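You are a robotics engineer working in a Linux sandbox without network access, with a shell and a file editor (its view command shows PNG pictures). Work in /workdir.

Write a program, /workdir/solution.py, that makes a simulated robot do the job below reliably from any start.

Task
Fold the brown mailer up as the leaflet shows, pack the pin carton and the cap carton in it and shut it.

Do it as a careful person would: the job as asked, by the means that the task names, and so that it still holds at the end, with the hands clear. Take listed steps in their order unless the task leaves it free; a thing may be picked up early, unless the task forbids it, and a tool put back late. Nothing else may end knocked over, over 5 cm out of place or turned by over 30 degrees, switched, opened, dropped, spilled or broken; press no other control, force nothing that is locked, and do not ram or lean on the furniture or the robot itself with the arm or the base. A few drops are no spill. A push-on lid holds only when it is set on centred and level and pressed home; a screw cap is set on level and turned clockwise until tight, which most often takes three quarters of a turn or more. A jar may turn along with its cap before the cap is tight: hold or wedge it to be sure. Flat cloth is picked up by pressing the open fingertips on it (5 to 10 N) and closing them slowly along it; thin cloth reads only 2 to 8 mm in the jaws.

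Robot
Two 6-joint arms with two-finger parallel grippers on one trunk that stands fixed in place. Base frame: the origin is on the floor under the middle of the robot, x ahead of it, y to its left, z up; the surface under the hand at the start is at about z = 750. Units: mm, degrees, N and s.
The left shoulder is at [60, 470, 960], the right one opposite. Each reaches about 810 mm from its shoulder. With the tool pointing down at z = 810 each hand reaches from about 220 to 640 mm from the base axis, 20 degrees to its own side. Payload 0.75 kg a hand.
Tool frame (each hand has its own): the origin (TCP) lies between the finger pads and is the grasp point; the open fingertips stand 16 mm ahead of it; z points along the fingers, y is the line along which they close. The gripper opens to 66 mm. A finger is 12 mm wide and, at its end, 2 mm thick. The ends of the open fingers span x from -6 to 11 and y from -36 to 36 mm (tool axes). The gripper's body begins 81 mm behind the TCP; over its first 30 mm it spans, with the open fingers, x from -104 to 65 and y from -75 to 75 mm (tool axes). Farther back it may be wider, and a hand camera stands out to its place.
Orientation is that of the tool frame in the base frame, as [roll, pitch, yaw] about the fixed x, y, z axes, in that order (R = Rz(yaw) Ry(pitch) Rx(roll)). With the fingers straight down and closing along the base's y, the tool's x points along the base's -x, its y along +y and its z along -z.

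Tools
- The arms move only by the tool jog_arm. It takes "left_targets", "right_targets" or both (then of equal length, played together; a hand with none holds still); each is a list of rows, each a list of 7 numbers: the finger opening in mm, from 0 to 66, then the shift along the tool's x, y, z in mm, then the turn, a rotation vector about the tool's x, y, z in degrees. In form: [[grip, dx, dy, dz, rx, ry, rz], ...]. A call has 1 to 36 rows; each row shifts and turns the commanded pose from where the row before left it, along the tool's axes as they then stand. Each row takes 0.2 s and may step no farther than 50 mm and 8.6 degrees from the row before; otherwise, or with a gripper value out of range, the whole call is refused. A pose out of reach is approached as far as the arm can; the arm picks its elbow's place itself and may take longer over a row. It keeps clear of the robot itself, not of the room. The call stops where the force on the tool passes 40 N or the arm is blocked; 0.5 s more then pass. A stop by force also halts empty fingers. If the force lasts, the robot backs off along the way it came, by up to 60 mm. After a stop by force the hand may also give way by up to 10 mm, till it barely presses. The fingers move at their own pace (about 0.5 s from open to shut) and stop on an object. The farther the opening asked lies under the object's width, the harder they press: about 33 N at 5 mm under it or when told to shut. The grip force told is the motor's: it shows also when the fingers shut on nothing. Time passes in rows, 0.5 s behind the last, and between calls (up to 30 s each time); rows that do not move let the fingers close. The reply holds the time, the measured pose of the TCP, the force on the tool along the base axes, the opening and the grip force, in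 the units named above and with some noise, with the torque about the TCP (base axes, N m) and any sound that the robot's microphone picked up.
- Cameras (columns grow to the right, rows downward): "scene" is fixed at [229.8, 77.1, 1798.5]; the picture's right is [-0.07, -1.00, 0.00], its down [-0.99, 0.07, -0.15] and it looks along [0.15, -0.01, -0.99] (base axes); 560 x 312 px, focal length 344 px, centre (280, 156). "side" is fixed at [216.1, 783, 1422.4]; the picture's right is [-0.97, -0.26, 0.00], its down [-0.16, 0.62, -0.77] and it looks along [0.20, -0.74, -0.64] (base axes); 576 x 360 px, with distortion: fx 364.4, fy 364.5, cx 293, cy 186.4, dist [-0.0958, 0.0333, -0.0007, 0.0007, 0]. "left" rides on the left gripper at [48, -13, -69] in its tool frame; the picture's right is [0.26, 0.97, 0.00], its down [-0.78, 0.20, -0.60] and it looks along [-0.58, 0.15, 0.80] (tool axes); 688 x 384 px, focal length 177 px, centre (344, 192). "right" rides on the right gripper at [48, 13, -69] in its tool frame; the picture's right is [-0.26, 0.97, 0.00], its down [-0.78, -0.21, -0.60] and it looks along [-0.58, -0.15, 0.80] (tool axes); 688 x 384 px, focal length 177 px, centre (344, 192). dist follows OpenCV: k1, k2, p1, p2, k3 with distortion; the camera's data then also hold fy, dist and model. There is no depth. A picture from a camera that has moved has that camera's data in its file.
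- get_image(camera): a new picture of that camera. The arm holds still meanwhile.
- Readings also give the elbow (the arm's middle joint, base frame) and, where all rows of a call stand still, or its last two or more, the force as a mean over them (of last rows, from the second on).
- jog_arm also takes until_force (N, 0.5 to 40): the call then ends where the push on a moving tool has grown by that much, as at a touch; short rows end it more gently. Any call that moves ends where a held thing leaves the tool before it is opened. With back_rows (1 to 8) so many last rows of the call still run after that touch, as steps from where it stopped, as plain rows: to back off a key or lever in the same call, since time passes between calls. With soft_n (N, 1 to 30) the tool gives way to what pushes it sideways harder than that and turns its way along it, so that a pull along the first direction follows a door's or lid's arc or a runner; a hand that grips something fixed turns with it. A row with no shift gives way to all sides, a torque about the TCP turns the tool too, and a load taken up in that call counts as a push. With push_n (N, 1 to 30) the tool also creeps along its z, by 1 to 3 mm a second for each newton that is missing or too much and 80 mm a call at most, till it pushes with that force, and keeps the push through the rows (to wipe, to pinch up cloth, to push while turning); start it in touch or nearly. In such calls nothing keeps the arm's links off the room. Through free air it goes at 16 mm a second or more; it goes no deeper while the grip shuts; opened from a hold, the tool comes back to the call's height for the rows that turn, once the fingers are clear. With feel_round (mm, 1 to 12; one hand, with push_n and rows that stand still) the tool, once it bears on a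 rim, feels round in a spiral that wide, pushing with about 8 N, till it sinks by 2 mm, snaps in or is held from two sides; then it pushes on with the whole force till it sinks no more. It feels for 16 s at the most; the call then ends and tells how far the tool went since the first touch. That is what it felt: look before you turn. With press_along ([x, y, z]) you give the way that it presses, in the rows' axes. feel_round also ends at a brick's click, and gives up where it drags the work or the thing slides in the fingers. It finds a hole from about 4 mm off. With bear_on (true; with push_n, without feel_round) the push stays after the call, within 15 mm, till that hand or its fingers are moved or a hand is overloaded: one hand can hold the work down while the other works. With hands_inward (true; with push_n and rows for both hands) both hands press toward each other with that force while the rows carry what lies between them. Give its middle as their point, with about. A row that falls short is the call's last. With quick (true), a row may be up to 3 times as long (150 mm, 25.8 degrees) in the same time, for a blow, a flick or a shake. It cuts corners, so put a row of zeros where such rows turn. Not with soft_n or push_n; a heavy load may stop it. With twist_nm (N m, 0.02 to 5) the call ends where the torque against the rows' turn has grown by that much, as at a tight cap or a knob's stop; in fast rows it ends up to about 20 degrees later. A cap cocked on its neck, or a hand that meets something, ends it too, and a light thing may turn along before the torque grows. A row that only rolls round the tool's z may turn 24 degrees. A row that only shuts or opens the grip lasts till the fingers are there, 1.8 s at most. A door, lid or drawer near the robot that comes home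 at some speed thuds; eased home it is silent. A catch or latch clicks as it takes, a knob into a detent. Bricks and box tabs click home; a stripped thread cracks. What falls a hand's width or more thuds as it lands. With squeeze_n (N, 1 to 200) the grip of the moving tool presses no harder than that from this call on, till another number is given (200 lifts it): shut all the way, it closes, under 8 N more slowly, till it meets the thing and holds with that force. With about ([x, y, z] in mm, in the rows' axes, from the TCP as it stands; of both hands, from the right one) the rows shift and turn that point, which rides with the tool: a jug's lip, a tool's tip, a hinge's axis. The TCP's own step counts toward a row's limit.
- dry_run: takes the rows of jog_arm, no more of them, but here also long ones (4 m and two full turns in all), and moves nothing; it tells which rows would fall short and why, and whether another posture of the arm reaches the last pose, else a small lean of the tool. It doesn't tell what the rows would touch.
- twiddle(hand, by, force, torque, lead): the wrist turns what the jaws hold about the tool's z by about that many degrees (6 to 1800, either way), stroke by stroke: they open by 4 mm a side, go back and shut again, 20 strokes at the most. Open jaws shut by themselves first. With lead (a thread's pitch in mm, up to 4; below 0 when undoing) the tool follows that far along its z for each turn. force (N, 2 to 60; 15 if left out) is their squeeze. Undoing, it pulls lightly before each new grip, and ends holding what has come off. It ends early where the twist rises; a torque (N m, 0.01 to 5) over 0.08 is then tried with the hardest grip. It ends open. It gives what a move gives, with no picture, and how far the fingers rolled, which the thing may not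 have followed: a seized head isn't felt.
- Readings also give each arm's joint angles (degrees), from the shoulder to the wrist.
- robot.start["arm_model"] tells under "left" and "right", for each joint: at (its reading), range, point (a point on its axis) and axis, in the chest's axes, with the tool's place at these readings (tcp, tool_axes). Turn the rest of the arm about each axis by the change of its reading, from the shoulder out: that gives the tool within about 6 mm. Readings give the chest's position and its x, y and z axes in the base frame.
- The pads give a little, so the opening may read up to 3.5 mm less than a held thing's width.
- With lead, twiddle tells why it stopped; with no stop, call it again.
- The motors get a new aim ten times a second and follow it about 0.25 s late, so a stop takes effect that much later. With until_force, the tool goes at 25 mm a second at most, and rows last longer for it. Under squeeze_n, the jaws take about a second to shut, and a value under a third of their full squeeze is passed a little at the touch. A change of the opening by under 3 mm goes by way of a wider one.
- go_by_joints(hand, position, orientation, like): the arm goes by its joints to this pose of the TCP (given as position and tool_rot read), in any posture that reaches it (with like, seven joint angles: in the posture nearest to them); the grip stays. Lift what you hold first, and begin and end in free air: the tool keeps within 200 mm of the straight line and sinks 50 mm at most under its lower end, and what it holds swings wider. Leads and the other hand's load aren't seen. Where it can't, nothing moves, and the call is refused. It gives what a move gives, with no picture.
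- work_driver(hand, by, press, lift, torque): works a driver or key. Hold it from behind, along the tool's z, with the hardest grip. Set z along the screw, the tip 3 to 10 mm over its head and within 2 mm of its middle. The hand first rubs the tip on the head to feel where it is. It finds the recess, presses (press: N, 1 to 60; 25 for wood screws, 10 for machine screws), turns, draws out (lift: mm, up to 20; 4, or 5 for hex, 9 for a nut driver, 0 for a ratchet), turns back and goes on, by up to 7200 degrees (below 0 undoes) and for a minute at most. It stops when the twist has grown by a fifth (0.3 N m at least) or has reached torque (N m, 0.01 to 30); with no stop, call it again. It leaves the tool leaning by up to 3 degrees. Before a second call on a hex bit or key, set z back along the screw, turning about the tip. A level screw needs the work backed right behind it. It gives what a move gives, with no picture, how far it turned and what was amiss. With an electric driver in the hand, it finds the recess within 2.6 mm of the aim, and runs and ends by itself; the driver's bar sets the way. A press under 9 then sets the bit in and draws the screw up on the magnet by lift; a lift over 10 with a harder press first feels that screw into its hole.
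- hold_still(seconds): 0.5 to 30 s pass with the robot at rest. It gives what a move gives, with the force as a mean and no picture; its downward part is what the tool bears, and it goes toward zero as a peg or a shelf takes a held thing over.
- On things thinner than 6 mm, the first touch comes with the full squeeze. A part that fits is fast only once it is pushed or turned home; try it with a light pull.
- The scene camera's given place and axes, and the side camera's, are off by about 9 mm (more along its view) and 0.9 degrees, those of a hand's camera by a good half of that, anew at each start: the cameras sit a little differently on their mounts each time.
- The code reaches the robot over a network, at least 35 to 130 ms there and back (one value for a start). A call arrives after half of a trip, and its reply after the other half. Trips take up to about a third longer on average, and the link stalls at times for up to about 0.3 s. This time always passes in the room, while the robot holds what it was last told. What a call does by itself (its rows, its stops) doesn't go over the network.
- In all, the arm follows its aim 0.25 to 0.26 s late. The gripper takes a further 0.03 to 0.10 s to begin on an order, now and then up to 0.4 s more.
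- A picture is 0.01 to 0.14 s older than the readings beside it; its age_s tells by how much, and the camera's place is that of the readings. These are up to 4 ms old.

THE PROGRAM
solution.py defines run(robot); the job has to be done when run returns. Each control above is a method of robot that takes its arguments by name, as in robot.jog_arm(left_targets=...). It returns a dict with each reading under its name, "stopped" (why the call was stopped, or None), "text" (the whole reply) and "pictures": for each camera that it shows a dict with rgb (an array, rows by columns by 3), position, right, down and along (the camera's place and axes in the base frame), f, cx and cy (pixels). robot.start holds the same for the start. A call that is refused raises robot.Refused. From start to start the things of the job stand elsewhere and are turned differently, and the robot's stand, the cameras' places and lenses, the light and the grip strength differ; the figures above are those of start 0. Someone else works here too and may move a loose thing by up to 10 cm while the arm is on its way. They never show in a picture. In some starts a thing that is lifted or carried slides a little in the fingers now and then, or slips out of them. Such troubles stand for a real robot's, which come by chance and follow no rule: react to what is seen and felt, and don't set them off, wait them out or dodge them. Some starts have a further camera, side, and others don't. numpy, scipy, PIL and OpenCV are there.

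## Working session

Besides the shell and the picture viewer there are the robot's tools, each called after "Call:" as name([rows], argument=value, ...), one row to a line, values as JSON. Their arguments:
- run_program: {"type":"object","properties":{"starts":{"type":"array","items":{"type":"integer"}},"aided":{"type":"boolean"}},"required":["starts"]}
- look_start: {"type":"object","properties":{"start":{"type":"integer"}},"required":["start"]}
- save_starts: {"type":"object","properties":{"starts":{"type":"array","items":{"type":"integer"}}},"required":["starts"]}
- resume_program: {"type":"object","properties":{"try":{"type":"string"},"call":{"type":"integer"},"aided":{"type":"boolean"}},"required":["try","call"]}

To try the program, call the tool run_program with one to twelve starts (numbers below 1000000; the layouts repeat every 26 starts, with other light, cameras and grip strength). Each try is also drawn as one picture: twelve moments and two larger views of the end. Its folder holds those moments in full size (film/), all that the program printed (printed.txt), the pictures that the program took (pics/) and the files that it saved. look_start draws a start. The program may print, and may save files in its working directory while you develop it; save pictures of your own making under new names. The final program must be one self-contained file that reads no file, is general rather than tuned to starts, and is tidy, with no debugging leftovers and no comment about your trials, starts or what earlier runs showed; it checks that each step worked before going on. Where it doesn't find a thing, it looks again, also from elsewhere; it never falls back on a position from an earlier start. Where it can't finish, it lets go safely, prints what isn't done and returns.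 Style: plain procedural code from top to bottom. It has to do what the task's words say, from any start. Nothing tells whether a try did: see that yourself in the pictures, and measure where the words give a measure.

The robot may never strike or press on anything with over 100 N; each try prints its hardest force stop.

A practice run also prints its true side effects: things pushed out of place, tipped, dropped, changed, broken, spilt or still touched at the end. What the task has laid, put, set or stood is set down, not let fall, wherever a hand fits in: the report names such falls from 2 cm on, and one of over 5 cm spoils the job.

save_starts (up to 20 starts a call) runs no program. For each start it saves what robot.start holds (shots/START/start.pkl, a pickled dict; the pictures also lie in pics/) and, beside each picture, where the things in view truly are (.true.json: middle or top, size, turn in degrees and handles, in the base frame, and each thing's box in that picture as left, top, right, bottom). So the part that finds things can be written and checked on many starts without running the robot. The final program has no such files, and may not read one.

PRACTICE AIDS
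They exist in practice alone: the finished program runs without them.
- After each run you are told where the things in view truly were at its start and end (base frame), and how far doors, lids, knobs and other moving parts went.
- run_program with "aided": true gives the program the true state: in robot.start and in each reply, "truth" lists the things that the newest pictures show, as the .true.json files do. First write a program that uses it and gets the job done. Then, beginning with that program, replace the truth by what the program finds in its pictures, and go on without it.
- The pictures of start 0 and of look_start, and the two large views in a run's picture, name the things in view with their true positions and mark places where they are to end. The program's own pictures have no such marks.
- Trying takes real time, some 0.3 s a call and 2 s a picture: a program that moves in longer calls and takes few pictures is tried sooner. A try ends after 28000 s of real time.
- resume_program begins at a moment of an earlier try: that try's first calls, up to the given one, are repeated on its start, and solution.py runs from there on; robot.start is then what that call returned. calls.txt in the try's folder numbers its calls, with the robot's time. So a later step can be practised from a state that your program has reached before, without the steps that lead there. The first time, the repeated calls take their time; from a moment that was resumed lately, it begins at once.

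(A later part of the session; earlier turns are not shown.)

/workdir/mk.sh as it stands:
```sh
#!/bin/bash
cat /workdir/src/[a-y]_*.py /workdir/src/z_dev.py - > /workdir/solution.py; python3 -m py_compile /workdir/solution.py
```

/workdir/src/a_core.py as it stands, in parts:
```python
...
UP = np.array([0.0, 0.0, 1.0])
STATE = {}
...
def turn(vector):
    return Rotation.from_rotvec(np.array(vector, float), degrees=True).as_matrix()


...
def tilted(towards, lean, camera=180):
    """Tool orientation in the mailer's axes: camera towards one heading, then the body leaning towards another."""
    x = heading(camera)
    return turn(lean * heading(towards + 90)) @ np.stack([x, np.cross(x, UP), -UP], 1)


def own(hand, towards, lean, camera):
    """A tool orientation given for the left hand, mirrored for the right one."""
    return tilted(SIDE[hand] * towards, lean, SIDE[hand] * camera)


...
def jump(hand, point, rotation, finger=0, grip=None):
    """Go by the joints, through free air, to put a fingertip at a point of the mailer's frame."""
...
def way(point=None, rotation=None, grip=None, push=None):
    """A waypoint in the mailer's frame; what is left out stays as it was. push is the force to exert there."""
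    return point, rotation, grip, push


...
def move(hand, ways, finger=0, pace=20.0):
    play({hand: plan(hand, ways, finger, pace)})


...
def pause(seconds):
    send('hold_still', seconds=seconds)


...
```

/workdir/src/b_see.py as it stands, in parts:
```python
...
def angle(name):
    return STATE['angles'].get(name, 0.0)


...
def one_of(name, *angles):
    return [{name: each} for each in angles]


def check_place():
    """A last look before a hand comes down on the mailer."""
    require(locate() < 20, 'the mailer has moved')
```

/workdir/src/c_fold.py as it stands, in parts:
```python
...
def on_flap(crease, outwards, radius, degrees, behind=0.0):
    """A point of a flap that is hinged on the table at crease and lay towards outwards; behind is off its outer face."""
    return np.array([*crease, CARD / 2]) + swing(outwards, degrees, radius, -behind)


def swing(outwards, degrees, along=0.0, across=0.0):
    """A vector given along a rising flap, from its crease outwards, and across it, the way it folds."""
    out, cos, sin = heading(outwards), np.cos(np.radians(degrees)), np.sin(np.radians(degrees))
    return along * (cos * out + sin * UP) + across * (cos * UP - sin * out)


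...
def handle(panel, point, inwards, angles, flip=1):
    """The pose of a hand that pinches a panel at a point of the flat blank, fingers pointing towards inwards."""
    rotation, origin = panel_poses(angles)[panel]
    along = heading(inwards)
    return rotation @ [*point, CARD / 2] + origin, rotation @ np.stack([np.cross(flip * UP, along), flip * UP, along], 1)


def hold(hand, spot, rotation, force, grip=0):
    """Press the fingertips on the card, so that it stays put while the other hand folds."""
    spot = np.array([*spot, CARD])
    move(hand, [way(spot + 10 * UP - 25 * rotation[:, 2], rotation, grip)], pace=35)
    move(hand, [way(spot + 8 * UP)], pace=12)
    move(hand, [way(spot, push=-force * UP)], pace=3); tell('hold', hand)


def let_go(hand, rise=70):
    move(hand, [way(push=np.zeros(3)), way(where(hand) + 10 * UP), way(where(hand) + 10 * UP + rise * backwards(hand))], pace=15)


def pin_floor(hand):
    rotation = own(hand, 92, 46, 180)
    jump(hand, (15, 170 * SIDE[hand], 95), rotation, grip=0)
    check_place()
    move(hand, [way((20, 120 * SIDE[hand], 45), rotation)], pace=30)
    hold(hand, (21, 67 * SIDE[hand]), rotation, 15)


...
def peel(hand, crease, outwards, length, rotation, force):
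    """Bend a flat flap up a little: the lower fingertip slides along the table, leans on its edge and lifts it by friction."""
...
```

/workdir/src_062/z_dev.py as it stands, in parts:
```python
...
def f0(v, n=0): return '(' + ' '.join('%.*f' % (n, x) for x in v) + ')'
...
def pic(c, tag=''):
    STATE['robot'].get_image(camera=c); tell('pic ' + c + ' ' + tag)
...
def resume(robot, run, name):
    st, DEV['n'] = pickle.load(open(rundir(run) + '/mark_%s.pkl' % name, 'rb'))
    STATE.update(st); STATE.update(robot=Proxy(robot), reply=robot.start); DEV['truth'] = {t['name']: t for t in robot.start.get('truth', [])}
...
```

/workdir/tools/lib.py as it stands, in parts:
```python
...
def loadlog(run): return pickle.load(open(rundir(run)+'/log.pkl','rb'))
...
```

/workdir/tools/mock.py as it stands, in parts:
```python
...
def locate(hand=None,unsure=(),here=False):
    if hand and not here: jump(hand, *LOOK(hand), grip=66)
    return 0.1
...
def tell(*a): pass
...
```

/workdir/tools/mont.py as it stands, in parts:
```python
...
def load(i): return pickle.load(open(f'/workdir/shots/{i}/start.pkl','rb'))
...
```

```bash
cd /workdir; for r in 7 20 102; do W=150 ./lg 64.$r 12 99 'Rbe|Rfe|Lbe|Lfe|Lin|Lout|Ltop|Rin|Rout|Rtop' | sed -E 's/\{[^}]*\}//' | head -44; echo; done
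```

```text
518 LOC s+r (374.7 -9.7 1.7) sh0.84  [-4 6 1 y0] Llidw=89 Rlidw=86 b=86 f=89 lid=2 tuck=71
520 LOC s (374.2 -9.5 1.7) sh0.93  [-3 6 1 y0] Llidw=89 Rlidw=86 b=86 f=89 lid=2 tuck=71
522 ridge l(-38 71 65) e(0.5 2.1 -0.2) F(1 -2 14) [-3 6 2 y0] Llidw=89 b=86 f=89 lid=2 tuck=71
524 LOC s+r (374.7 -9.6 1.8) sh0.84  [-3 6 2 y0] Llidw=89 b=86 f=89 lid=2 tuck=71
526 round r(47 -28 149) e(0.8 -2.9 -1.3) F(1 -0 0) [-3 6 2 y0] Llidw=89 Rlidw=86 b=86 f=89 lid=4 tuck=71
527 4 80 (2 -3 1) r(38 -28 147) e(1.9 -3.0 1.0) F(-2 -1 1) [-3 6 2 y0] Llidw=89 Rlidw=86 b=87 f=89 lid=9 tuck=81
528 14 94 (4 -0 3) r(20 -25 140) e(5.9 -2.6 3.7) F(3 1 2) [-3 6 2 y0] Llidw=89 Rlidw=86 f=89 lid=13 tuck=96
529 24 104 (2 0 2) r(6 -25 130) e(7.0 -2.1 5.5) F(2 0 2) [-6 5 1 y-1] Llidw=89 Rlidw=86 f=89 lid=22 tuck=107
530 30 109 (-2 0 -0) r(-4 -25 121) e(4.3 -1.8 4.7) F(-0 -2 2) [-7 5 2 y-1] Llidw=89 Rlidw=86 f=89 lid=30 tuck=111
531 lost r(-5 -24 117) e(4.5 -1.2 5.0) F(-1 -2 1) g41.7 [-7 5 1 y-2] Llidw=89 Rlidw=86 f=89 lid=31 tuck=113
533 34 112 (-1 1 -1) r(-6 -24 116) e(4.0 -1.3 4.0) F(1 -0 3) [-7 5 1 y-2] Llidw=89 Rlidw=86 f=89 lid=33 tuck=116
533 holder l(-39 71 65) e(0.2 1.9 -0.3) F(1 -1 14) [-7 5 1 y-2] Llidw=89 Rlidw=86 f=89 lid=33 tuck=116
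537 LOC s+l (370.7 -7.9 -0.5) sh0.81  [-3 3 1 y1] Llidw=89 Rlidw=86 b=91 f=89 lid=33 tuck=116
538 40 116 (4 -1 4) r(-7 -26 114) e(3.6 -0.8 3.6) F(0 -0 0) [-3 3 1 y1] Llidw=89 Rlidw=87 b=91 f=89 lid=37 tuck=114
539 47 118 (1 -0 1) r(-14 -25 103) e(3.8 -0.6 3.8) F(1 1 2) [-3 3 1 y1] Llidw=89 Rlidw=88 b=91 f=89 lid=46 tuck=114
540 lost r(-22 -23 94) e(1.8 1.7 4.4) F(1 3 1) [-3 3 1 y1] Llidw=89 Rlidw=88 b=91 f=89 lid=56 tuck=109
543 55 119 (-4 2 -1) r(-24 -23 92) e(-0.4 1.0 2.6) F(-0 -0 1) [-3 3 1 y1] Llidw=89 Rlidw=88 b=91 f=89 lid=58 tuck=106
544 63 119 (-3 2 -1) r(-27 -23 82) e(-2.8 2.8 1.7) F(-1 0 1) [-2 3 1 y2] Llidw=89 Rlidw=88 b=91 f=89 lid=65 tuck=106
545 69 117 (0 1 1) r(-26 -24 76) e(-2.0 3.7 2.6) F(-1 3 2) [-1 3 1 y3] Llidw=89 Rlidw=88 b=91 f=89 lid=69 tuck=106
546 72 116 (0 -0 1) r(-27 -25 72) e(-2.0 3.2 3.3) F(-1 2 2) [0 3 1 y3] Llidw=89 Rlidw=88 b=91 f=89 lid=72 tuck=104
548 LOC s+l (375.5 -9.4 1.5) sh0.89  [-4 5 1 y0] Llidw=89 Rlidw=88 b=91 f=89 lid=72 tuck=104
550 82 r(-14 -15 74) e(4.3 -1.3 5.4) F(0 0 0) [-5 5 1 y0] Llidw=89 Rlidw=89 b=91 f=86 lid=78 tuck=98
551 90 r(-18 -16 58) e(0.6 -2.0 -3.6) F(2 1 4) [-5 5 1 y0] Llidw=89 Rlidw=89 b=91 f=86 lid=91 tuck=88
554 end [-5 5 1 y0] Llidw=89 Rlidw=89 b=91 f=86 lid=91 tuck=88
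557 LOC s+r (374.8 -10.9 0.9) sh0.75  [-5 6 1 y1] Llidw=89 Rlidw=89 b=91 f=86 lid=91 tuck=88
== mark s13 call 557

452 LOC s+r (382.0 0.7 1.0) sh0.75  [-7 0 1 y0] Llidw=88 Rlidw=87 b=87 f=89 lid=1 tuck=72
454 LOC s (381.9 0.3 1.5) sh0.80  [-7 1 1 y-1] Llidw=88 Rlidw=87 b=87 f=89 lid=1 tuck=72
456 ridge l(-39 69 65) e(-0.1 -0.2 0.0) F(2 -4 13) [-7 1 3 y-1] Llidw=88 b=87 f=89 lid=1 tuck=72
458 LOC s+r (381.3 1.5 1.4) sh0.81  [-6 0 3 y0] Llidw=88 b=87 f=89 lid=1 tuck=72
460 round r(44 -26 149) e(-0.1 -1.3 -1.4) F(0 1 -0) [-6 0 2 y0] Llidw=88 Rlidw=87 b=87 f=89 lid=3 tuck=74
461 4 80 (3 -2 0) r(37 -27 146) e(3.1 -2.1 0.2) F(2 0 1) [-6 0 2 y0] Llidw=88 Rlidw=87 b=87 f=89 lid=9 tuck=87
462 14 94 (2 -1 4) r(17 -26 141) e(4.3 -2.4 4.0) F(1 1 1) [-7 0 2 y0] Llidw=88 Rlidw=87 b=90 f=89 lid=14 tuck=96
463 24 104 (2 0 3) r(6 -25 131) e(6.2 -1.9 6.3) F(2 1 4) [-8 0 1 y-1] Llidw=88 Rlidw=87 f=89 lid=20 tuck=110
464 30 109 (-1 1 1) r(-2 -24 123) e(5.2 -1.4 7.1) F(2 -0 4) [-8 0 1 y-1] Llidw=88 Rlidw=87 f=89 lid=28 tuck=113
465 34 112 (-2 1 -2) r(-7 -24 115) e(3.7 -0.9 4.9) F(2 0 2) [-8 -1 2 y-1] Llidw=88 Rlidw=87 f=89 lid=34 tuck=122
465 holder l(-39 67 65) e(-0.7 -0.6 0.0) F(2 -2 14) [-8 -1 2 y-1] Llidw=88 Rlidw=87 f=89 lid=34 tuck=122
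469 LOC s+l (364.9 2.8 -8.2) sh0.66  [-7 -2 1 y-1] Llidw=88 Rlidw=87 b=91 f=89 lid=21 tuck=133
470 40 116 (1 -2 1) r(-5 -27 111) e(1.5 -1.5 1.0) F(2 2 0) [-19 -3 1 y-7] Llidw=88 Rlidw=87 b=91 f=89 lid=24 tuck=139
471 47 118 (2 -0 3) r(-13 -25 105) e(3.4 -1.5 3.9) F(1 -0 1) [-23 -3 1 y-9] Llidw=88 Rlidw=87 b=91 f=89 lid=29 tuck=140
472 55 119 (-1 2 3) r(-21 -23 96) e(2.3 0.4 6.0) F(1 -1 2) g37.9 [-24 -3 1 y-9] Llidw=88 Rlidw=88 b=91 f=89 lid=39 tuck=139
473 63 119 (-2 3 2) r(-26 -22 84) e(0.7 2.8 7.1) F(0 -0 3) [-25 -3 1 y-10] Llidw=88 Rlidw=88 b=91 f=89 lid=52 tuck=145
474 69 117 (-3 2 -0) r(-29 -23 74) e(-1.8 4.5 6.4) F(1 1 3) [-25 -4 1 y-10] Llidw=88 Rlidw=88 b=91 f=89 lid=62 tuck=142
475 72 116 (0 -0 -0) r(-27 -25 71) e(-1.2 3.7 6.4) F(-2 -1 2) [-24 -6 1 y-9] Llidw=88 Rlidw=88 b=91 f=89 lid=66 tuck=146
477 LOC s+l (347.0 0.4 -16.2) sh0.78  [-5 -3 1 y0] Llidw=88 Rlidw=88 b=91 f=89 lid=65 tuck=141
479 82 r(-9 -14 73) e(6.6 -0.1 4.2) F(3 0 1) [-16 0 1 y-5] Llidw=89 Rlidw=89 b=91 f=89 lid=76 tuck=100
480 90 r(-14 -14 68) e(2.4 0.2 6.6) F(1 0 12) [-19 0 1 y-6] Llidw=88 Rlidw=89 b=91 f=89 lid=82 tuck=97
483 end [-19 0 1 y-6] Llidw=89 Rlidw=89 b=91 f=89 lid=74 tuck=101
486 LOC s+r (337.2 5.6 -21.8) sh0.67  [-8 -3 1 y0] Llidw=89 Rlidw=89 b=91 f=89 lid=74 tuck=101
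!! shut the lid: it does not stay shut
486  [-8 -3 1 y0] Llidw=89 Rlidw=89 b=91 f=89 lid=74 tuck=101
492 LOC s+r (337.1 5.9 -21.7) sh0.63  [-8 -3 1 y0] Llidw=89 Rlidw=89 b=91 f=89 lid=74 tuck=101
494 82 r(-15 -13 72) e(3.0 0.9 3.7) F(0 -3 1) [-8 -3 1 y0] Llidw=89 Rlidw=89 b=91 f=89 lid=80 tuck=98
495 90 r(-17 -13 65) e(1.4 1.1 3.2) F(1 2 5) [-8 -3 1 y0] Llidw=88 Rlidw=89 b=91 f=89 lid=86 tuck=93
498 end [-8 -3 1 y0] Llidw=88 Rlidw=89 b=91 f=89 lid=88 tuck=92
501 LOC s+r (335.7 6.2 -21.4) sh0.77  [-6 -3 1 y-1] Llidw=88 Rlidw=89 b=91 f=89 lid=88 tuck=92
== mark s13 call 501

554 LOC s+r (376.4 1.9 -1.1) sh0.80  [-4 0 1 y0] Llidw=88 Rlidw=82 b=88 f=88 tuck=71
556 LOC s (375.8 2.1 -0.8) sh0.83  [-4 0 1 y0] Llidw=88 Rlidw=82 b=88 f=88 tuck=71
558 ridge l(-40 69 63) e(-1.1 0.2 -1.7) F(3 -4 12) [-4 0 3 y0] Llidw=88 b=88 f=88 tuck=71
560 LOC s+r (375.8 3.2 -0.6) sh0.73  [-4 -1 3 y0] Llidw=88 b=88 f=88 tuck=71
562 round r(45 -26 151) e(0.3 -0.8 -0.0) F(-2 -2 -1) [-5 -1 3 y0] Llidw=88 Rlidw=82 b=88 f=88 tuck=72
563 4 80 (3 -2 2) r(36 -27 148) e(3.1 -2.0 2.3) F(0 -0 -0) [-6 -1 2 y0] Llidw=88 Rlidw=82 b=88 f=88 lid=6 tuck=89
564 14 94 (3 1 1) r(18 -24 138) e(5.3 -1.1 2.7) F(3 2 2) [-6 -1 2 y-1] Llidw=88 Rlidw=82 b=90 f=88 lid=12 tuck=104
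565 24 104 (-0 -1 3) r(4 -26 131) e(4.2 -1.7 5.7) F(0 -2 1) g44.9 [-10 -2 2 y-3] Llidw=88 Rlidw=82 b=91 f=88 lid=17 tuck=112
566 lost r(3 -25 126) e(9.1 -1.9 9.4) F(1 -0 1) [-11 -2 2 y-4] Llidw=88 Rlidw=82 b=91 f=88 lid=19 tuck=123
569 30 109 (2 0 3) r(0 -25 124) e(6.2 -1.4 7.6) F(1 -1 4) [-11 -2 1 y-4] Llidw=88 Rlidw=82 b=91 f=88 lid=21 tuck=122
570 34 112 (2 -1 -1) r(-3 -26 116) e(7.8 -2.1 6.5) F(1 -3 2) g39.0 [-15 -4 2 y-6] Llidw=88 Rlidw=82 b=91 f=88 lid=22 tuck=130
570 holder l(-41 69 63) e(-2.6 0.5 -1.8) F(2 -3 14) [-15 -4 2 y-6] Llidw=88 Rlidw=82 b=91 f=88 lid=22 tuck=130
574 LOC s+l (366.4 1.3 -6.1) sh0.68  [-5 -3 2 y-1] Llidw=88 Rlidw=82 b=91 f=88 lid=22 tuck=131
575 40 116 (4 0 4) r(-4 -25 114) e(4.1 0.0 3.7) F(1 0 1) [-13 -4 2 y-6] Llidw=88 Rlidw=82 b=91 f=88 lid=24 tuck=134
576 47 118 (9 0 7) r(-6 -25 110) e(11.9 0.3 10.1) F(1 0 3) [-16 -3 1 y-8] Llidw=88 Rlidw=82 b=91 f=88 lid=25 tuck=139
577 55 119 (12 -0 10) r(-8 -25 102) e(21.5 0.2 18.3) F(5 -0 7) g36.5 [-18 -3 1 y-9] Llidw=88 Rlidw=83 b=91 f=88 lid=28 tuck=141
578 63 119 (17 0 13) r(-7 -25 95) e(26.8 0.5 22.5) F(7 2 11) g37.6 [-18 -3 1 y-9] Llidw=88 Rlidw=84 b=91 f=88 lid=30 tuck=137
579 69 117 (2 2 5) r(-24 -23 80) e(12.0 2.5 15.5) F(1 -2 8) g37.8 [-33 -2 1 y-9] Llidw=88 Rlidw=88 b=91 f=88 lid=42 tuck=139
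580 72 116 (2 2 6) r(-26 -23 76) e(11.5 4.4 15.7) F(3 1 8) g38.7 [-33 -2 1 y-9] Llidw=88 Rlidw=88 b=91 f=88 lid=47 tuck=139
582 LOC s+l (338.4 1.8 -15.4) sh0.91  [-6 0 1 y0] Llidw=88 Rlidw=88 b=91 f=88 lid=47 tuck=139
584 82 r(-11 -14 73) e(8.1 0.0 4.6) F(2 -1 3) [-60 20 1 y-13] Llidw=88 Rlidw=82 b=91 f=88 lid=9 tuck=90
585 90 r(-11 -12 72) e(8.7 1.6 10.2) F(1 -7 12) [-61 23 1 y-14] Llidw=88 Rlidw=82 b=91 f=88 lid=4 tuck=92
588 end [-61 21 1 y-13] Llidw=88 Rlidw=82 b=91 f=88 lid=13 tuck=65
591 LOC s+r (289.5 38.4 -27.6) sh0.64  [-4 -2 1 y0] Llidw=88 Rlidw=82 b=91 f=88 lid=13 tuck=65
!! shut the lid: it does not stay shut
591  [-4 -2 1 y0] Llidw=88 Rlidw=82 b=91 f=88 lid=13 tuck=65
!! shut the lid: the right hand cannot reach there
594  [-4 -2 1 y0] Llidw=88
!! shut the lid: the right hand cannot reach there
596  [-4 -2 1 y0] Llidw=88
GAVE UP 13 shut the lid
```

```bash
cd /workdir; python3 - <<'E'
exec(open('tools/lib.py').read())
import glob
for d in sorted(glob.glob('runs/06[24]_*')):
    L=pickle.load(open(d+'/log.pkl','rb')); txt=open(d+'/log.txt').read()
    for m in re.finditer(r'^(\d+) (above|held|down|open|out) ?([lr])?(\([^)]*\))? ?(e\([^)]*\))?',txt,re.M):
        if m.group(2) not in('above',): continue
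        n0=int(m.group(1)); s=''
        for n,k,h,r in L:
            if n0<=n<=n0+12 and r.get('truth'):
                T={t['name']:t for t in r['truth']}
                if 'brown mailer' not in T: continue
                B=T['brown mailer']; R=turn([0,0,-(B['yaw']+90)])
                nm='pin carton' if m.group(3)=='l' else 'cap carton'
                if nm in T and n in (n0,n0+2,n0+3,n0+5): s+=' %d:%s y%d'%(n-n0,f0(R@(np.array(T[nm]['centre'])-B['centre'])),(T[nm]['yaw']-B['yaw']-90+90)%180-90)
        print(d[5:],m.group(3),s)
E
W=200 ./lg 64.102 9 10 'Rbe|Rfe|Lbe|Lfe|Lin|Lout|Ltop|Rin|Rout|Rtop' | head -30; grep -h ' peg ' runs/06[24]_*/log.txt | sed -E 's/ (Rbe|Rfe|Lbe|Lfe|Lin|Lout|Ltop|Rin|Rout|Rtop)=[0-9]+//g'
```

```text
062_start1 l  0:(-3 31 80) y0 2:(-1 28 10) y1 3:(-1 25 10) y1 5:(-1 26 10) y1
062_start1 r  0:(-2 -37 81) y-1 2:(-1 -33 11) y-1 3:(-1 -27 11) y-2 5:(-1 -28 11) y-2
062_start1 l  0:(-3 40 10) y10 5:(-3 40 10) y10
062_start1 l  0:(-0 40 10) y9 5:(-0 40 10) y9
062_start17 l  0:(154 40 79) y-47 2:(137 81 28) y-20 3:(209 255 77) y-19 5:(209 254 7) y-18
062_start17 l  0:(-8 32 78) y0 2:(-4 28 10) y0 3:(-3 22 10) y1 5:(-3 23 10) y1
062_start17 r  0:(-18 -52 81) y-8 2:(-16 -36 13) y-6 3:(-13 -31 11) y-7 5:(-13 -31 11) y-7
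062_start17 l  0:(-1 35 10) y-2 5:(-1 35 10) y-2
062_start17 l  0:(8 35 10) y-4 5:(8 36 10) y-4
062_start20 l  0:(123 123 80) y-31 2:(230 82 -35) y-70 3:(230 83 -40) y-70 5:(187 83 -67) y-70
062_start22 l  0:(133 124 80) y-34 2:(210 136 -29) y-33 3:(214 142 -33) y-33 5:(181 138 -45) y-34
062_start3 l  0:(-4 36 80) y-1 2:(2 28 11) y1 3:(3 24 10) y1 5:(3 25 10) y0
062_start3 r  0:(1 -36 84) y-1 2:(1 -33 13) y-1 3:(1 -29 11) y-1 5:(1 -29 11) y-1
062_start3 l  0:(7 40 10) y-3 5:(7 40 10) y-3
062_start3 l  0:(-1 39 10) y3 5:(-1 39 10) y3
064_start102 l  0:(-4 33 78) y0 2:(0 30 10) y1 3:(1 26 10) y0 5:(1 26 10) y0
064_start102 r  0:(-5 -39 75) y-4 2:(-1 -36 11) y-5 3:(1 -33 11) y-4 5:(2 -32 11) y-5
064_start20 l  0:(-3 32 81) y1 2:(-3 28 11) y1 3:(-2 19 10) y2 5:(-2 20 10) y1
064_start20 r  0:(-3 -35 81) y1 2:(1 -33 16) y0 3:(1 -27 11) y-1 5:(-0 -29 11) y-1
064_start22 l  0:(-4 34 77) y-1 2:(1 29 10) y0 3:(1 22 10) y1 5:(1 22 10) y1
064_start7 l  0:(-5 30 80) y0 2:(0 26 10) y0 3:(0 26 10) y-1 5:(-1 28 10) y-1
064_start7 r  0:(-4 -36 82) y1 2:(-2 -33 11) y0 3:(0 -26 11) y3 5:(0 -27 11) y3
475 LOC s (381.0 7.6 -1.3) sh0.74 {b=83 f=90} [-4 -1 1 y0] 
478 LOC s+r (381.1 7.6 -1.6) sh0.72 {b=83 f=91 Rw=23} [-4 -1 1 y1] Rlidw=82 b=83 f=89
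480 packed (46 -35 0) 0.28 [-4 -1 1 y1] Rlidw=82 b=83 f=89
480 packed (4 27 0) 0.65 [-4 -1 1 y1] Rlidw=82 b=83 f=89
482 seek (467 -312 138) 0.73 [-4 -1 1 y1] 
484 sight (3 -2 2) 0.81 [-4 -1 1 y1] Rlidw=82
486 sight (0 0 0) 0.81 [-4 -1 1 y1] Rlidw=82
488 grasp r(98 -318 9) e(0.2 0.6 3.2) F(-1 -0 1) g45.0 [-4 -1 1 y1] Rlidw=82
489 lift r(98 -319 24) e(-0.5 -0.0 2.5) F(-1 -1 -0) g45.0 [-4 -1 1 y1] Rlidw=82
491 LOC s (381.1 7.7 -1.4) sh0.77 {b=84 f=90} [-4 -1 1 y0] Rlidw=82 b=83 f=89
492 above r(1 -34 82) e(0.9 0.9 2.2) F(1 2 -1) g45.0 [-2 5 1 y4] Rlidw=82 b=83 f=89
493 held 1.0 0.39 [-2 5 1 y4] Rlidw=82 b=83 f=89
494 down r(5 -30 18) e(3.6 1.9 10.5) F(-2 -2 5) g45.0 [-2 5 1 y4] Rlidw=82 b=83 f=89
!! pack the cap carton: the cap carton caught on something
494  [-2 5 1 y4] Rlidw=82 b=83 f=89
502 LOC s (381.5 1.7 3.6) sh0.73 {b=84 f=89} [-4 0 1 y0] 
505 LOC s+r (382.1 1.2 3.3) sh0.74 {b=84 f=90 Lw=2 Rw=23} [-5 0 1 y1] Rlidw=82 b=83 f=89
507 packed (1 -30 0) 0.58 [-5 0 1 y1] Rlidw=82 b=83 f=89
416 peg l(37 49 109) e(-0.7 1.8 -3.0) F(-2 1 1) [2 1 1 y-2] Llidw=151 Rlidw=17 tuck=72
437 peg r(38 -48 111) e(-0.3 -0.7 -1.1) F(0 -0 0) [-1 4 2 y1] Llidw=90 Rlidw=148 f=89 lid=2 tuck=72
408 peg l(40 51 110) e(2.5 3.6 -2.0) F(1 -0 -0) [2 -7 1 y-2] Llidw=144 Rlidw=10 f=89 lid=2 tuck=71
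429 peg r(39 -47 110) e(1.3 -0.1 -2.2) F(2 1 -3) [2 -4 1 y-1] Llidw=85 Rlidw=151 f=88 lid=1 tuck=71
529 peg l(38 47 111) e(-0.2 0.4 -1.4) F(-0 1 -0) [-4 -3 1 y-1] Llidw=149 Rlidw=82 f=88 lid=2 tuck=71
420 peg l(39 47 111) e(1.0 0.4 -0.9) F(1 0 0) [-6 -1 1 y-2] Llidw=151 Rlidw=10 f=89 tuck=72
441 peg r(38 -48 110) e(-0.2 -1.2 -2.1) F(0 -0 -1) [-6 2 1 y0] Llidw=88 Rlidw=150 f=89 lid=3 tuck=72
486 peg l(38 48 110) e(0.0 1.0 -1.7) F(-0 -0 -2) [-2 3 1 y-1] Llidw=150 Rlidw=16 f=89 lid=1 tuck=71
507 peg r(42 -51 111) e(3.6 -3.9 -1.4) F(1 1 -0) [-4 6 1 y1] Llidw=89 Rlidw=149 f=89 lid=5 tuck=71
```

```bash
cd /workdir; cat tools/mock.py; cat /tmp/m4.py; cat tools/clear.py | head -40
```

```text
import sys,glob,traceback
from scipy.spatial import cKDTree
exec(open('/workdir/tools/clear.py').read())
for f in sorted(glob.glob('/workdir/src/[c-y]_*.py')): exec(compile(open(f).read(),f,'exec'))
class Fake:
    Refused=RuntimeError
    def rep(s): return dict(stopped=None,text='',**{h+'_grip_width':max(1.8,STATE[h]['grip']) for h in SIDE},**{h+'_ft_force':[0,0,0] for h in SIDE})
    def __getattr__(s,k): return lambda **kw: s.rep()
def locate(hand=None,unsure=(),here=False):
    if hand and not here: jump(hand, *LOOK(hand), grip=66)
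    return 0.1
LOOK=lambda hand:((10, 225 * SIDE[hand], 200), own(hand, 90, 50, 90))
def take(n): return None
def choose(v,c): STATE['angles'].update(c[0])
def opening(h): return {'carton':STATE[h]['grip']+5}.get(STATE[h]['holds'],max(8,STATE[h]['grip']))
def holding(h): return True
def after(name,fn):
    f=globals()[name]
    def g(*a):
        r=f(*a); fn(*a); return r
    globals()[name]=g
def lock_fix(h): STATE['locked'].add(h)
after('lock_side_wall',lock_fix)
after('swing_front_wall',lambda *a: STATE['angles'].update({'front wall':88}))
FOOT=[]
def true_joints(h): return inverse(h,*STATE[h]['goal'])
def tell(*a): pass
def f0(*a): return ''
pic=mark=tell
BOD={}
def pts(hand,p,R,g):
    g=int(round(g/4)*4)
    if g not in BOD: BOD[g]={k:v[::2] for k,v in body(g).items()}
    B={k:v@R.T+p for k,v in BOD[g].items()}
    P=forward(hand,inverse(hand,p,R))[2]; ball=np.vstack([np.eye(3),-np.eye(3)])*35
    B['arm']=(np.linspace(P[3],P[2],8)[:,None]+ball).reshape(-1,3)
    return {k:(v-[*STATE['box'][:2],TABLE])@box_axes() for k,v in B.items()}
ONLY=None; LIM=8; SKIP=set()
def DEVHOOK(hand,st,finger):
    arm=STATE[hand]; kind='move'
    if finger is None:
        kind='JUMP'; q0=true_joints(hand); S=[(*forward(hand,q0+(st-q0)*t)[:2],arm['grip']) for t in np.linspace(0,1,14)]
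    else: S=[s[:3] for s in st][::max(1,len(st)//14)]+[st[-1][:3]]
    o=OTHER[hand]; T=cKDTree(np.vstack(list(pts(o,*STATE[o]['goal'],STATE[o]['grip']).values())))
    poses=panel_poses(STATE['angles']); hit={}; qs=[]
    for i,(p,R,g) in enumerate(S):
        qs.append(inverse(hand,p,R))
        for k,P in pts(hand,p,R,g).items():
            low=P[P[:,2]<28]; FOOT.append((low@box_axes().T)[:,:2]+STATE['box'][:2])
            def note(n,d,lim):
                key=(k[0] if k[0] in 'tf' else k)+'/'+n
                if d<lim and d<hit.get(key,(99,))[0]: hit[key]=(d,i)
            if k[0] not in'tf' or kind=='JUMP': note('table',P[:,2].min(),LIM)
            W=P@box_axes().T+[*STATE['box'][:2],0]; note('robot',np.hypot(np.maximum(W[:,0]-180,0),np.maximum(W[:,2]-105,0)).min(),32)
            note('OTHER',T.query(P)[0].min(),25)
            for n,ol in OUTLINES.items():
                if poses[n][0][2,2]>.999 and abs(poses[n][1][2])<1 or n in SKIP: continue
                note(n.replace('left ','L').replace('right ','R'),plate_dist((P-poses[n][1])@poses[n][0],ol).min(),LIM if kind=='move' else 20)
    qs=np.array(qs); w=[]
    if qs[:,2].min()<35: w.append('q3=%d'%qs[:,2].min())
    if abs(qs[:,3]).max()>158: w.append('q5=%d'%abs(qs[:,3]).max())
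    if qs[:,4].min()<16 or qs[:,4].max()>112: w.append('q6=%d..%d'%(qs[:,4].min(),qs[:,4].max()))
    if abs(qs[:,5]).max()>158: w.append('q7=%d'%abs(qs[:,5]).max())
    fr=[f for f in traceback.extract_stack() if '/src/' in f.filename]
    if ONLY and kind!=ONLY: hit={k:v for k,v in hit.items() if k.split('/')[1] in('robot','OTHER')}
    if hit or w: print('>'.join('%s:%d'%(f.name,f.lineno) for f in fr[-2:]),hand[0],kind,*w,'; '.join('%s %d@%d'%(k,*v) for k,v in hit.items()))
def setup(box,angles={},**hands):
    STATE.clear(); STATE.update(robot=Fake(),box=np.zeros(3),angles=dict(angles),locking=None,locked=set())
    for h in SIDE:
        R=tilted(0,0); g=(to_base((300,520*SIDE[h],230))-R@fingertip(0,0),R)
        STATE[h]=dict(offsets=np.zeros(6),aim=g,goal=g,grip=66.,push=np.zeros(3),holds=None)
    STATE['box']=np.array(box,float)
    for h,(p,R,g) in hands.items():
        R=box_axes()@R; G=(to_base(p)-R@fingertip(0,g),R); STATE[h].update(aim=G,goal=G,grip=g)
    STATE['reply']=STATE['robot'].rep()
exec(sys.stdin.read())
LOCK={**side_wall('left',90,82,98),**side_wall('right',90,82,98),'front wall':89,'back wall':87,**{s+' %s ear'%e:88 for s in SIDE for e in('back','front')}}
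print('-- slide'); setup((326,0,0),{'back wall':86}); STATE['first x']=360; slide_by_lid((405,0,0),(12,18,5)); pin_floor('left'); ONLY='JUMP'; swing_front_wall([]); ONLY=None
print('-- slide r'); setup((326,-70,20),{'back wall':86}); ONLY='JUMP'; slide_by_lid((470,0,0),(12,18,5)); ONLY=None
for h,pl in (('left',(560,267,90)),('right',(560,-267,-90)),('left',(470,330,40)),('left',(383,189,0))):
    print('-- stow',h,pl); setup((380,0,0),{**LOCK,'right wing':14}); print(graspable(h,pl,12))
    R=grasp_axes(pl[2],12); STATE[h].update(goal=(np.array([*pl[:2],771])-R@fingertip(0,50),R),grip=50)
    find_carton=lambda *a:(np.zeros(3),0); stow(h,0)
print('-- shut'); setup((380,0,0),{**LOCK,'left wing':88,'right wing':88,'tuck flap':72}); locate('right'); lower_lid(); press_lid()
exec(open('/workdir/src/a_core.py').read()); exec(open('/workdir/src/b_see.py').read())
np.set_printoptions(suppress=True,precision=0,linewidth=150)
def boxpts(x,y,z,st=6):
    g=[np.linspace(a,b,max(2,int(abs(b-a)/st)+1)) for a,b in(x,y,z)]; return np.stack(np.meshgrid(*g),-1).reshape(-1,3)
def body(g):
    B={}
    for s in(1,-1):
        P=np.vstack([boxpts((np.interp(z,[-52,16],[-25,0]),np.interp(z,[-52,-35,16],[28,20,9])),(s*(g/2+np.interp(z,[-50,16],[6,0])),s*(g/2+np.interp(z,[-55,-20,16],[27,17,2]))),(z,z),4) for z in range(-72,17,4)])
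        B['f%+d'%s]=P[P[:,2]<-4]; B['t%+d'%s]=P[P[:,2]>=-4]
    B['rail']=boxpts((-20,22),(-76,76),(-102,-72)); B['cam']=boxpts((22,65),(-22,22),(-92,-72)); B['dummy']=boxpts((-110,-62),(-22,22),(-138,-93))
    B['motor']=boxpts((-62,28),(-32,32),(-160,-100),10)
    return B
def plate_dist(P,outline):
    o=np.array(outline,float); a=o; b=np.roll(o,-1,0); d=b-a; q=P[:,None,:2]-a
    t=np.clip((q*d).sum(-1)/(d*d).sum(-1),0,1); e=np.linalg.norm(q-t[...,None]*d,axis=-1).min(1)
    cr=((a[:,1]>P[:,None,1])!=(b[:,1]>P[:,None,1]))&(P[:,None,0]<a[:,0]+d[:,0]*(P[:,None,1]-a[:,1])/np.where(d[:,1]==0,1e-9,d[:,1]))
    return np.hypot(np.where(cr.sum(1)%2,0,e),np.maximum(np.abs(P[:,2]-1.3)-1.3,0))
def A(**k):
    n={'f':'front wall','b':'back wall','lid':'lid','tuck':'tuck flap'}; o={}
    for s in('left','right'):
        for a,b in dict(w='wing',be='back ear',fe='front ear',out='outer wall',top='wall top',inn='inner wall').items(): n[s[0].upper()+a]=s+' '+b
    for a,v in k.items():
        for t in([a] if a in n else['L'+a,'R'+a]): o[n[t]]=v
    return o
def placed(point,R,grip,finger): 
    p=np.array(point,float)-R@fingertip(finger,grip); return p,{k:v@R.T+p for k,v in body(grip).items()}
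def check(tag,hand,point,R,grip=0,finger=0,ang={},other=None,xs=((345,0,0),(357,0,0)),lim=10):
    p,B=placed(point,R,grip,finger); s=tag+' '
    for bx in xs:
        STATE['box']=np.array(bx,float); q=inverse(hand,to_base(p),box_axes()@R); s+=('' if comfortable(q) else 'BAD')+str(q[1:])
    poses=panel_poses(ang); hits=[]
    for k,P in B.items():
        act=k[0]=='t' and (finger==0 or int(k[1:])==finger)
        if P[:,2].min()<lim and not act: hits.append('%s/table %d'%(k,P[:,2].min()))
        W=P@turn([0,0,xs[0][2]]).T+[xs[0][0],0,0]; d=np.hypot(np.maximum(W[:,0]-190,0),np.maximum(W[:,2]-105,0)).min()
        if d<lim+10: hits.append('%s/robot %d'%(k,d))
        for n,o in OUTLINES.items():
            if poses[n][0][2,2]>.999 and abs(poses[n][1][2])<1: continue
            d=plate_dist((P-poses[n][1])@poses[n][0],o).min()
            if d<lim and not (act and d>2): hits.append('%s/%s %d'%(k,n.replace('left ','L').replace('right ','R'),d))
```

```bash
cd /workdir; cp -r src src_064
grep -n 'mark s3' runs/064_start10/log.txt; head -5 runs/064_start10/calls.txt; sed -n '112,118p' runs/064_start10/calls.txt | cut -c1-150
./mk.sh <<'E'
def trial(robot):
    resume(robot,'64.10','s3')
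    locate()
    hand='left'
    def g(b): return handle('lid', (160, 58), -108, {**STATE['angles'],'back wall':b}, 1)
    b0=angle('back wall'); point,rotation=g(b0)
    jump(hand, point - 170 * rotation[:, 2], rotation, grip=50)
    move(hand, [way(point, rotation)], pace=20)
    move(hand, [way(grip=12), way(grip=0), way(), way()], pace=10); tell('lid pinch', hand)
    STATE['box'] = np.array([405.,0,0])
    move(hand, [way(point + UP, rotation)], pace=9); tell('slid', hand)
    for d in (8,16,24,32,16,0,-5,0):
        p,R=g(b0-d); move(hand,[way(p+UP,R)],pace=6); pic('scene','tilt %d'%d); tell('',hand)
    move(hand, [way(grip=40), way(), way(point - 170 * rotation[:, 2])], pace=20)
    locate()
    R=own('left',90,44,0)
    jump('left',(-36,130,110),R,grip=0)
    jump('right',(-77,-170,110),tilted(-90,35),-1,66)
    check_place()
    hold('left',(-36,25),R,18)
    peel('right',(-77,-84.8),-90,45.8,tilted(-90,35),6)
    R=tilted(-90,44)
    move('right',[way((-82,-150,20),R),way((-82,-146,4))],-1,pace=10)
    move('right',[way((-82,-125,2)),way((-82,-100,1.5)),way((-82,-88,1.5),push=(0,2,0))],-1,pace=5); tell('under','right',-1); pic('side' if 'side' in robot.start['pictures'] else 'right')
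    for d in (10,20,35,55):
        p=on_flap((-51.5,-np.interp(d,[0,20],[86,74])),180,31,d,1)
        move('right',[way(p,push=swing(180,d,0,3)+(0,1,0))],-1,pace=3); tell('lift %d'%d,'right',-1)
    pause(3); pic('right')
    move('right',[way(push=np.zeros(3)),way((-82,-80,12)),way((-85,-150,30)),way((-85,-190,110))],-1,pace=12); tell('off','right',-1)
    let_go('left')
    stands = [one_of('front wall', 0, 25, 45, 60, 75, 87)]
    pin_floor('left')
    locate('right', stands)
    crease = (-51.5, 24)
    def at(degrees, force):
        lean, grip = (np.interp(degrees, [5, 40, 70, 115], values) for values in ([18, 30, 38, 50], [66, 66, 55, 26]))
        return way(on_flap(crease, 180, 47, degrees), tilted(180, lean, -90), grip, swing(180, degrees, 0, force))
    jump('right', (-110, -150, 130), tilted(180,10,-90), 1, 66)
    move('right', [way((-116, 24, 85))], 1, pace=40)
    move('right', [way((-124, 24, 45)), way((-122, 24, 20), tilted(180, 14, -90)), way((-116, 24, 6))], 1, pace=10)
    move('right', [at(each, each / 70) for each in range(8, 45, 5)], 1, pace=5); tell('44', 'right', 1)
    for e in (90,100,110,120,130):
        move('right', [at(each, each / 70) for each in range(50 if e==90 else e-5, e+1, 5)], 1, pace=7); tell('%d'%e, 'right', 1)
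    move('right', [at(135,2),at(140,2),at(143, 6)], 1, pace=7); tell('140', 'right', 1)
    pause(9)
    move('right', [at(140, 0), way(on_flap(crease, 180, 52, 115, 2), grip=50), way(on_flap(crease, 180, 60, 80, 6), grip=66),
                   way((-90, 10, 110)), way((-80, -150, 140))], 1, pace=12); tell('front', 'right', 1)
    locate('right', stands)
E
```

```text
47:== mark s3 call 114
1 0.8 s go_by_joints
2 1.6 s go_by_joints
3 4.2 s jog_arm
4 6.1 s jog_arm
5 6.2 s get_image
112 274.0 s get_image
113 274.1 s get_image
114 277.7 s jog_arm
115 277.8 s get_image
116 283.7 s jog_arm
117 283.8 s get_image
118 286.7 s jog_arm
```

Call:
resume_program(try="064_start10", call=114, aided=true)

```text
start 10: the program ran to its end; ended at 340 s after 39 calls; force stops 1, the hardest at 40 N; side effects: sample mailer is still touched; picture: runs/065_start10/film.png
truly, at the start (base frame, mm): brown mailer middle [361.0, 147.0, 751.0], turned -116.0 degrees; pin carton middle [364.0, 397.0, 758.0], turned 87.0 degrees; brown mailer inside top [365.0, 146.0, 753.0], turned -116.0 degrees; cap carton middle [528.0, -188.0, 759.0], turned -79.0 degrees; blue plug middle [403.0, -535.0, 757.0], turned -90.0 degrees; white plug middle [331.0, -533.0, 757.0], turned -90.0 degrees; yellow plug middle [475.0, -535.0, 757.0], turned -90.0 degrees; red plug middle [367.0, -455.0, 757.0], turned -90.0 degrees; black plug middle [439.0, -453.0, 757.0], turned -90.0 degrees; green plug middle [295.0, -455.0, 757.0], turned -90.0 degrees; brown mailer left front ear middle [337.0, 279.0, 751.0], turned to -0.0 degrees (shut 90.0, open 0.0); brown mailer left wall top middle [428.0, 283.0, 751.0], turned to -0.0 degrees (shut 90.0, open 0.0); brown mailer left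 inner wall middle [442.0, 312.0, 751.0], turned to -0.0 degrees (shut 90.0, open 0.0); brown mailer left outer wall middle [413.0, 253.0, 751.0], turned to -0.0 degrees (shut 90.0, open 0.0); brown mailer front wall middle [289.0, 183.0, 751.0], turned to 0.0 degrees (shut 90.0, open 0.0); brown mailer left back ear middle [480.0, 209.0, 751.0], turned to 0.0 degrees (shut 90.0, open 0.0)
truly, at the end (base frame, mm): brown mailer middle [408.0, 2.0, 751.0], turned -92.0 degrees; pin carton middle [485.0, 388.0, 758.0], turned 40.0 degrees; brown mailer inside top [412.0, 2.0, 753.0], turned -92.0 degrees; cap carton middle [497.0, -319.0, 759.0], turned -39.0 degrees; brown mailer right front ear middle [325.0, -103.0, 752.0], turned to -0.0 degrees (shut 90.0, open 0.0); brown mailer front wall middle [327.0, 4.0, 752.0], turned to 0.3 degrees (shut 90.0, open 0.0); brown mailer left front ear middle [331.0, 112.0, 752.0], turned to 1.1 degrees (shut 90.0, open 0.0); brown mailer right outer wall middle [404.0, -116.0, 752.0], turned to 0.5 degrees (shut 90.0, open 0.0); brown mailer right wall top middle [403.0, -149.0, 752.0], turned to -0.1 degrees (shut 90.0, open 0.0); brown mailer left outer wall middle [411.0, 120.0, 752.0], turned to 0.3 degrees (shut 90.0, open 0.0); brown mailer back wall middle [461.0, 0.0, 781.0], turned to 85.7 degrees (shut 90.0, open 0.0); brown mailer right inner wall middle [402.0, -181.0, 752.0], turned to -0.0 degrees (shut 90.0, open 0.0); brown mailer left back ear middle [469.0, 107.0, 779.0], turned to -10.3 degrees (shut 90.0, open 0.0); brown mailer left wall top middle [412.0, 153.0, 752.0], turned to 0.2 degrees (shut 90.0, open 0.0); brown mailer right back ear middle [462.0, -107.0, 779.0], turned to -10.1 degrees (shut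 90.0, open 0.0); brown mailer lid middle [466.0, 0.0, 860.0], turned to 1.6 degrees (shut 90.0, open 0.0)
truly, parts that move: brown mailer left front ear turns from 90 (shut) to 0 (open) degrees: -0 at the start, -0 to 3 on the way, 1.1 at the end; brown mailer left wall top turns from 90 (shut) to 0 (open) degrees: -0 at the start, -0 to 2.8 on the way, 0.2 at the end; brown mailer left inner wall turns from 90 (shut) to 0 (open) degrees: -0 at the start, -0 to -0 on the way, -0 at the end; brown mailer left outer wall turns from 90 (shut) to 0 (open) degrees: -0 at the start, -0.2 to 3.1 on the way, 0.3 at the end; brown mailer front wall turns from 90 (shut) to 0 (open) degrees: 0 at the start, 0 to 0.3 on the way, 0.3 at the end; brown mailer left back ear turns from 90 (shut) to 0 (open) degrees: 0 at the start, -29.2 to 0.9 on the way, -10.3 at the end; brown mailer right outer wall turns from 90 (shut) to 0 (open) degrees: -0 at the start, -1.2 to 0.5 on the way, 0.5 at the end; brown mailer right wall top turns from 90 (shut) to 0 (open) degrees: -0 at the start, -1.3 to -0 on the way, -0.1 at the end
TROUBLE stopped in row 10 (right hand): the force on the tool passed its limit at 40 N (the readings are from after the stop); the commanded pose is now the measured one
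```

```bash
cd /workdir; cut -c1-170 runs/065_start10/log.txt; python3 - <<'E'
exec(open('tools/lib.py').read())
for n,k,h,r in loadlog('65.10')[-8:]: print(n,k,r['right_position'],r['right_ft_force'],r['left_ft_force'],r['stopped'])
E
```

```text
115 LOC s (324.9 2.6 -3.1) sh0.98 {b=89} [-1 -2 2 y0] Lbe=-13 Lfe=1 Rlidw=11 b=88 lid=2
118 lid pinch l(51 57 106) e(-1.5 -1.1 -3.4) F(-1 -0 -0) g2.0 [-3 -2 2 y0] Lbe=-13 Lfe=1 Rbe=-13 Rlidw=11 b=88 lid=2
119 slid l(51 59 108) e(-1.4 0.8 -2.7) F(-0 0 -1) g2.0 [-4 1 3 y0] Lbe=-13 Lfe=1 Rbe=-13 Rlidw=11 b=87 lid=2
121 pic scene tilt 8 [-1 0 3 y0] Lbe=-13 Lfe=1 Rbe=-13 Rlidw=11 b=80 lid=1
121  l(67 59 107) e(-0.5 0.9 -2.2) F(-2 1 0) g2.0 [-1 0 3 y0] Lbe=-13 Lfe=1 Rbe=-13 Rlidw=11 b=80 lid=1
123 pic scene tilt 16 [1 -1 6 y0 t2] Lbe=-13 Lfe=1 Rbe=-13 Rlidw=11 b=76
123  l(83 57 105) e(0.2 -0.9 -1.4) F(1 -0 -1) g2.0 [1 -1 6 y0 t2] Lbe=-13 Lfe=1 Rbe=-13 Rlidw=11 b=76
125 pic scene tilt 24 [2 -1 11 y0 t10] Lbe=-13 Lfe=1 Rbe=-13 Rlidw=11 b=76
125  l(97 57 98) e(0.1 -1.3 -2.7) F(-2 1 1) g2.0 [2 -1 11 y0 t10] Lbe=-13 Lfe=1 Rbe=-13 Rlidw=11 b=76
127 pic scene tilt 32 [5 -1 18 y0 t18] Lbe=-12 Lfe=1 Rbe=-10 Rlidw=11 b=76
127  l(110 57 92) e(0.5 -0.7 -1.4) F(-2 0 0) g2.0 [5 -1 18 y0 t18] Lbe=-12 Lfe=1 Rbe=-10 Rlidw=11 b=76
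129 pic scene tilt 16 [2 -1 3 y0] Lbe=-10 Lfe=1 Rbe=-10 Rlidw=11 b=75
129  l(83 58 103) e(0.2 -0.2 -3.6) F(1 -1 -2) g2.0 [2 -1 3 y0] Lbe=-10 Lfe=1 Rbe=-10 Rlidw=11 b=75
131 pic scene tilt 0 [-1 0 2 y0] Lbe=-10 Lfe=1 Rbe=-10 Rlidw=11 b=88 lid=1
131  l(53 59 108) e(0.5 0.7 -3.3) F(2 -1 -2) g2.0 [-1 0 2 y0] Lbe=-10 Lfe=1 Rbe=-10 Rlidw=11 b=88 lid=1
133 pic scene tilt -5 [-2 0 3 y0] Lbe=-10 Lfe=1 Rbe=-10 Rlidw=11 b=92 lid=2
133  l(44 58 109) e(0.5 0.3 -1.9) F(-1 0 -0) g2.0 [-2 0 3 y0] Lbe=-10 Lfe=1 Rbe=-10 Rlidw=11 b=92 lid=2
135 pic scene tilt 0 [-3 -1 3 y0] Lbe=-10 Lfe=1 Rbe=-10 Rlidw=11 b=88 lid=2
135  l(52 58 108) e(-1.0 -0.4 -2.6) F(0 0 -2) g2.0 [-3 -1 3 y0] Lbe=-10 Lfe=1 Rbe=-10 Rlidw=11 b=88 lid=2
137 LOC s (403.1 1.1 -0.0) sh0.98 {b=87} [-1 -2 1 y0] Lbe=-10 Lfe=1 Rlidw=11 lid=2
140 LOC s (402.9 1.1 -0.0) sh0.98 {b=87} [-1 -2 1 y0] Lbe=-10 Lfe=1 Rlidw=11 lid=2
143 hold l(-36 26 5) e(-0.5 1.3 2.1) F(-3 4 25) [-1 -2 1 y0] Lbe=-10 Lfe=1 Rlidw=11 b=87 lid=2
146 down r(-78 -143 2) e(-1.2 -2.1 1.8) F(-3 -2 4) [-1 -2 1 y0] Lbe=-10 Lfe=1 Rbe=-10 b=87 lid=2
147 edge r(-78 -133 2) e(-1.2 -1.0 -0.1) F(1 -14 3) [-1 -2 1 y0] Lbe=-10 Lfe=1 Rbe=-10 b=87 lid=2
148 lift r(-79 -133 5) e(-2.5 -0.1 -0.9) F(1 -7 -1) [-1 -2 1 y0] Lbe=-10 Lfe=1 Rbe=-10 Rfe=4 b=87 lid=2
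149 peel 5.3 r(-87 -109 37) e(-9.5 8.1 0.3) F(1 -0 -0) [-1 -3 1 y0] Lbe=-10 Lfe=1 Rlidw=11 b=87 lid=2
151 set r(-78 -135 39) e(-1.2 1.0 -0.0) F(0 1 -1) [-1 -3 1 y0] Lbe=-10 Lfe=1 Rbe=-10 Rlidw=11 b=87
153  [5 1 1 y-2] Lbe=-10 Lfe=1 Rbe=-10 b=86 lid=2
146 jog_arm [321.9, -122.2, 782.0] [-2.7, -1.7, 3.9] [-4.7, 3.2, 24.6] None
147 jog_arm [322.6, -112.3, 781.8] [0.6, -14.1, 3.3] [-3.5, 7.7, 26.5] None
148 jog_arm [321.6, -112.6, 785.1] [0.7, -7.0, -1.2] [-4.7, 6.6, 24.9] None
149 jog_arm [314.3, -90.1, 816.2] [0.6, -0.5, -0.4] [-2.7, 4.2, 23.1] None
150 hold_still [314.3, -90.1, 816.2] [-0.4, 0.4, -1.2] [-2.4, 3.9, 24.7] None
151 jog_arm [322.5, -116.0, 817.9] [0.3, 1.3, -1.1] [-3.0, 3.6, 24.0] None
152 jog_arm [318.2, -131.3, 789.4] [-1.4, -1.1, 0.2] [-2.7, 3.6, 24.0] None
153 jog_arm [324.0, -111.2, 785.7] [2.8, 1.3, 1.7] [0.8, -0.8, 1.1] stopped in row 10 (right hand): the force on the tool passed its limit at 40 N (the readings are from after the stop); the commanded pose is now the measured one
```

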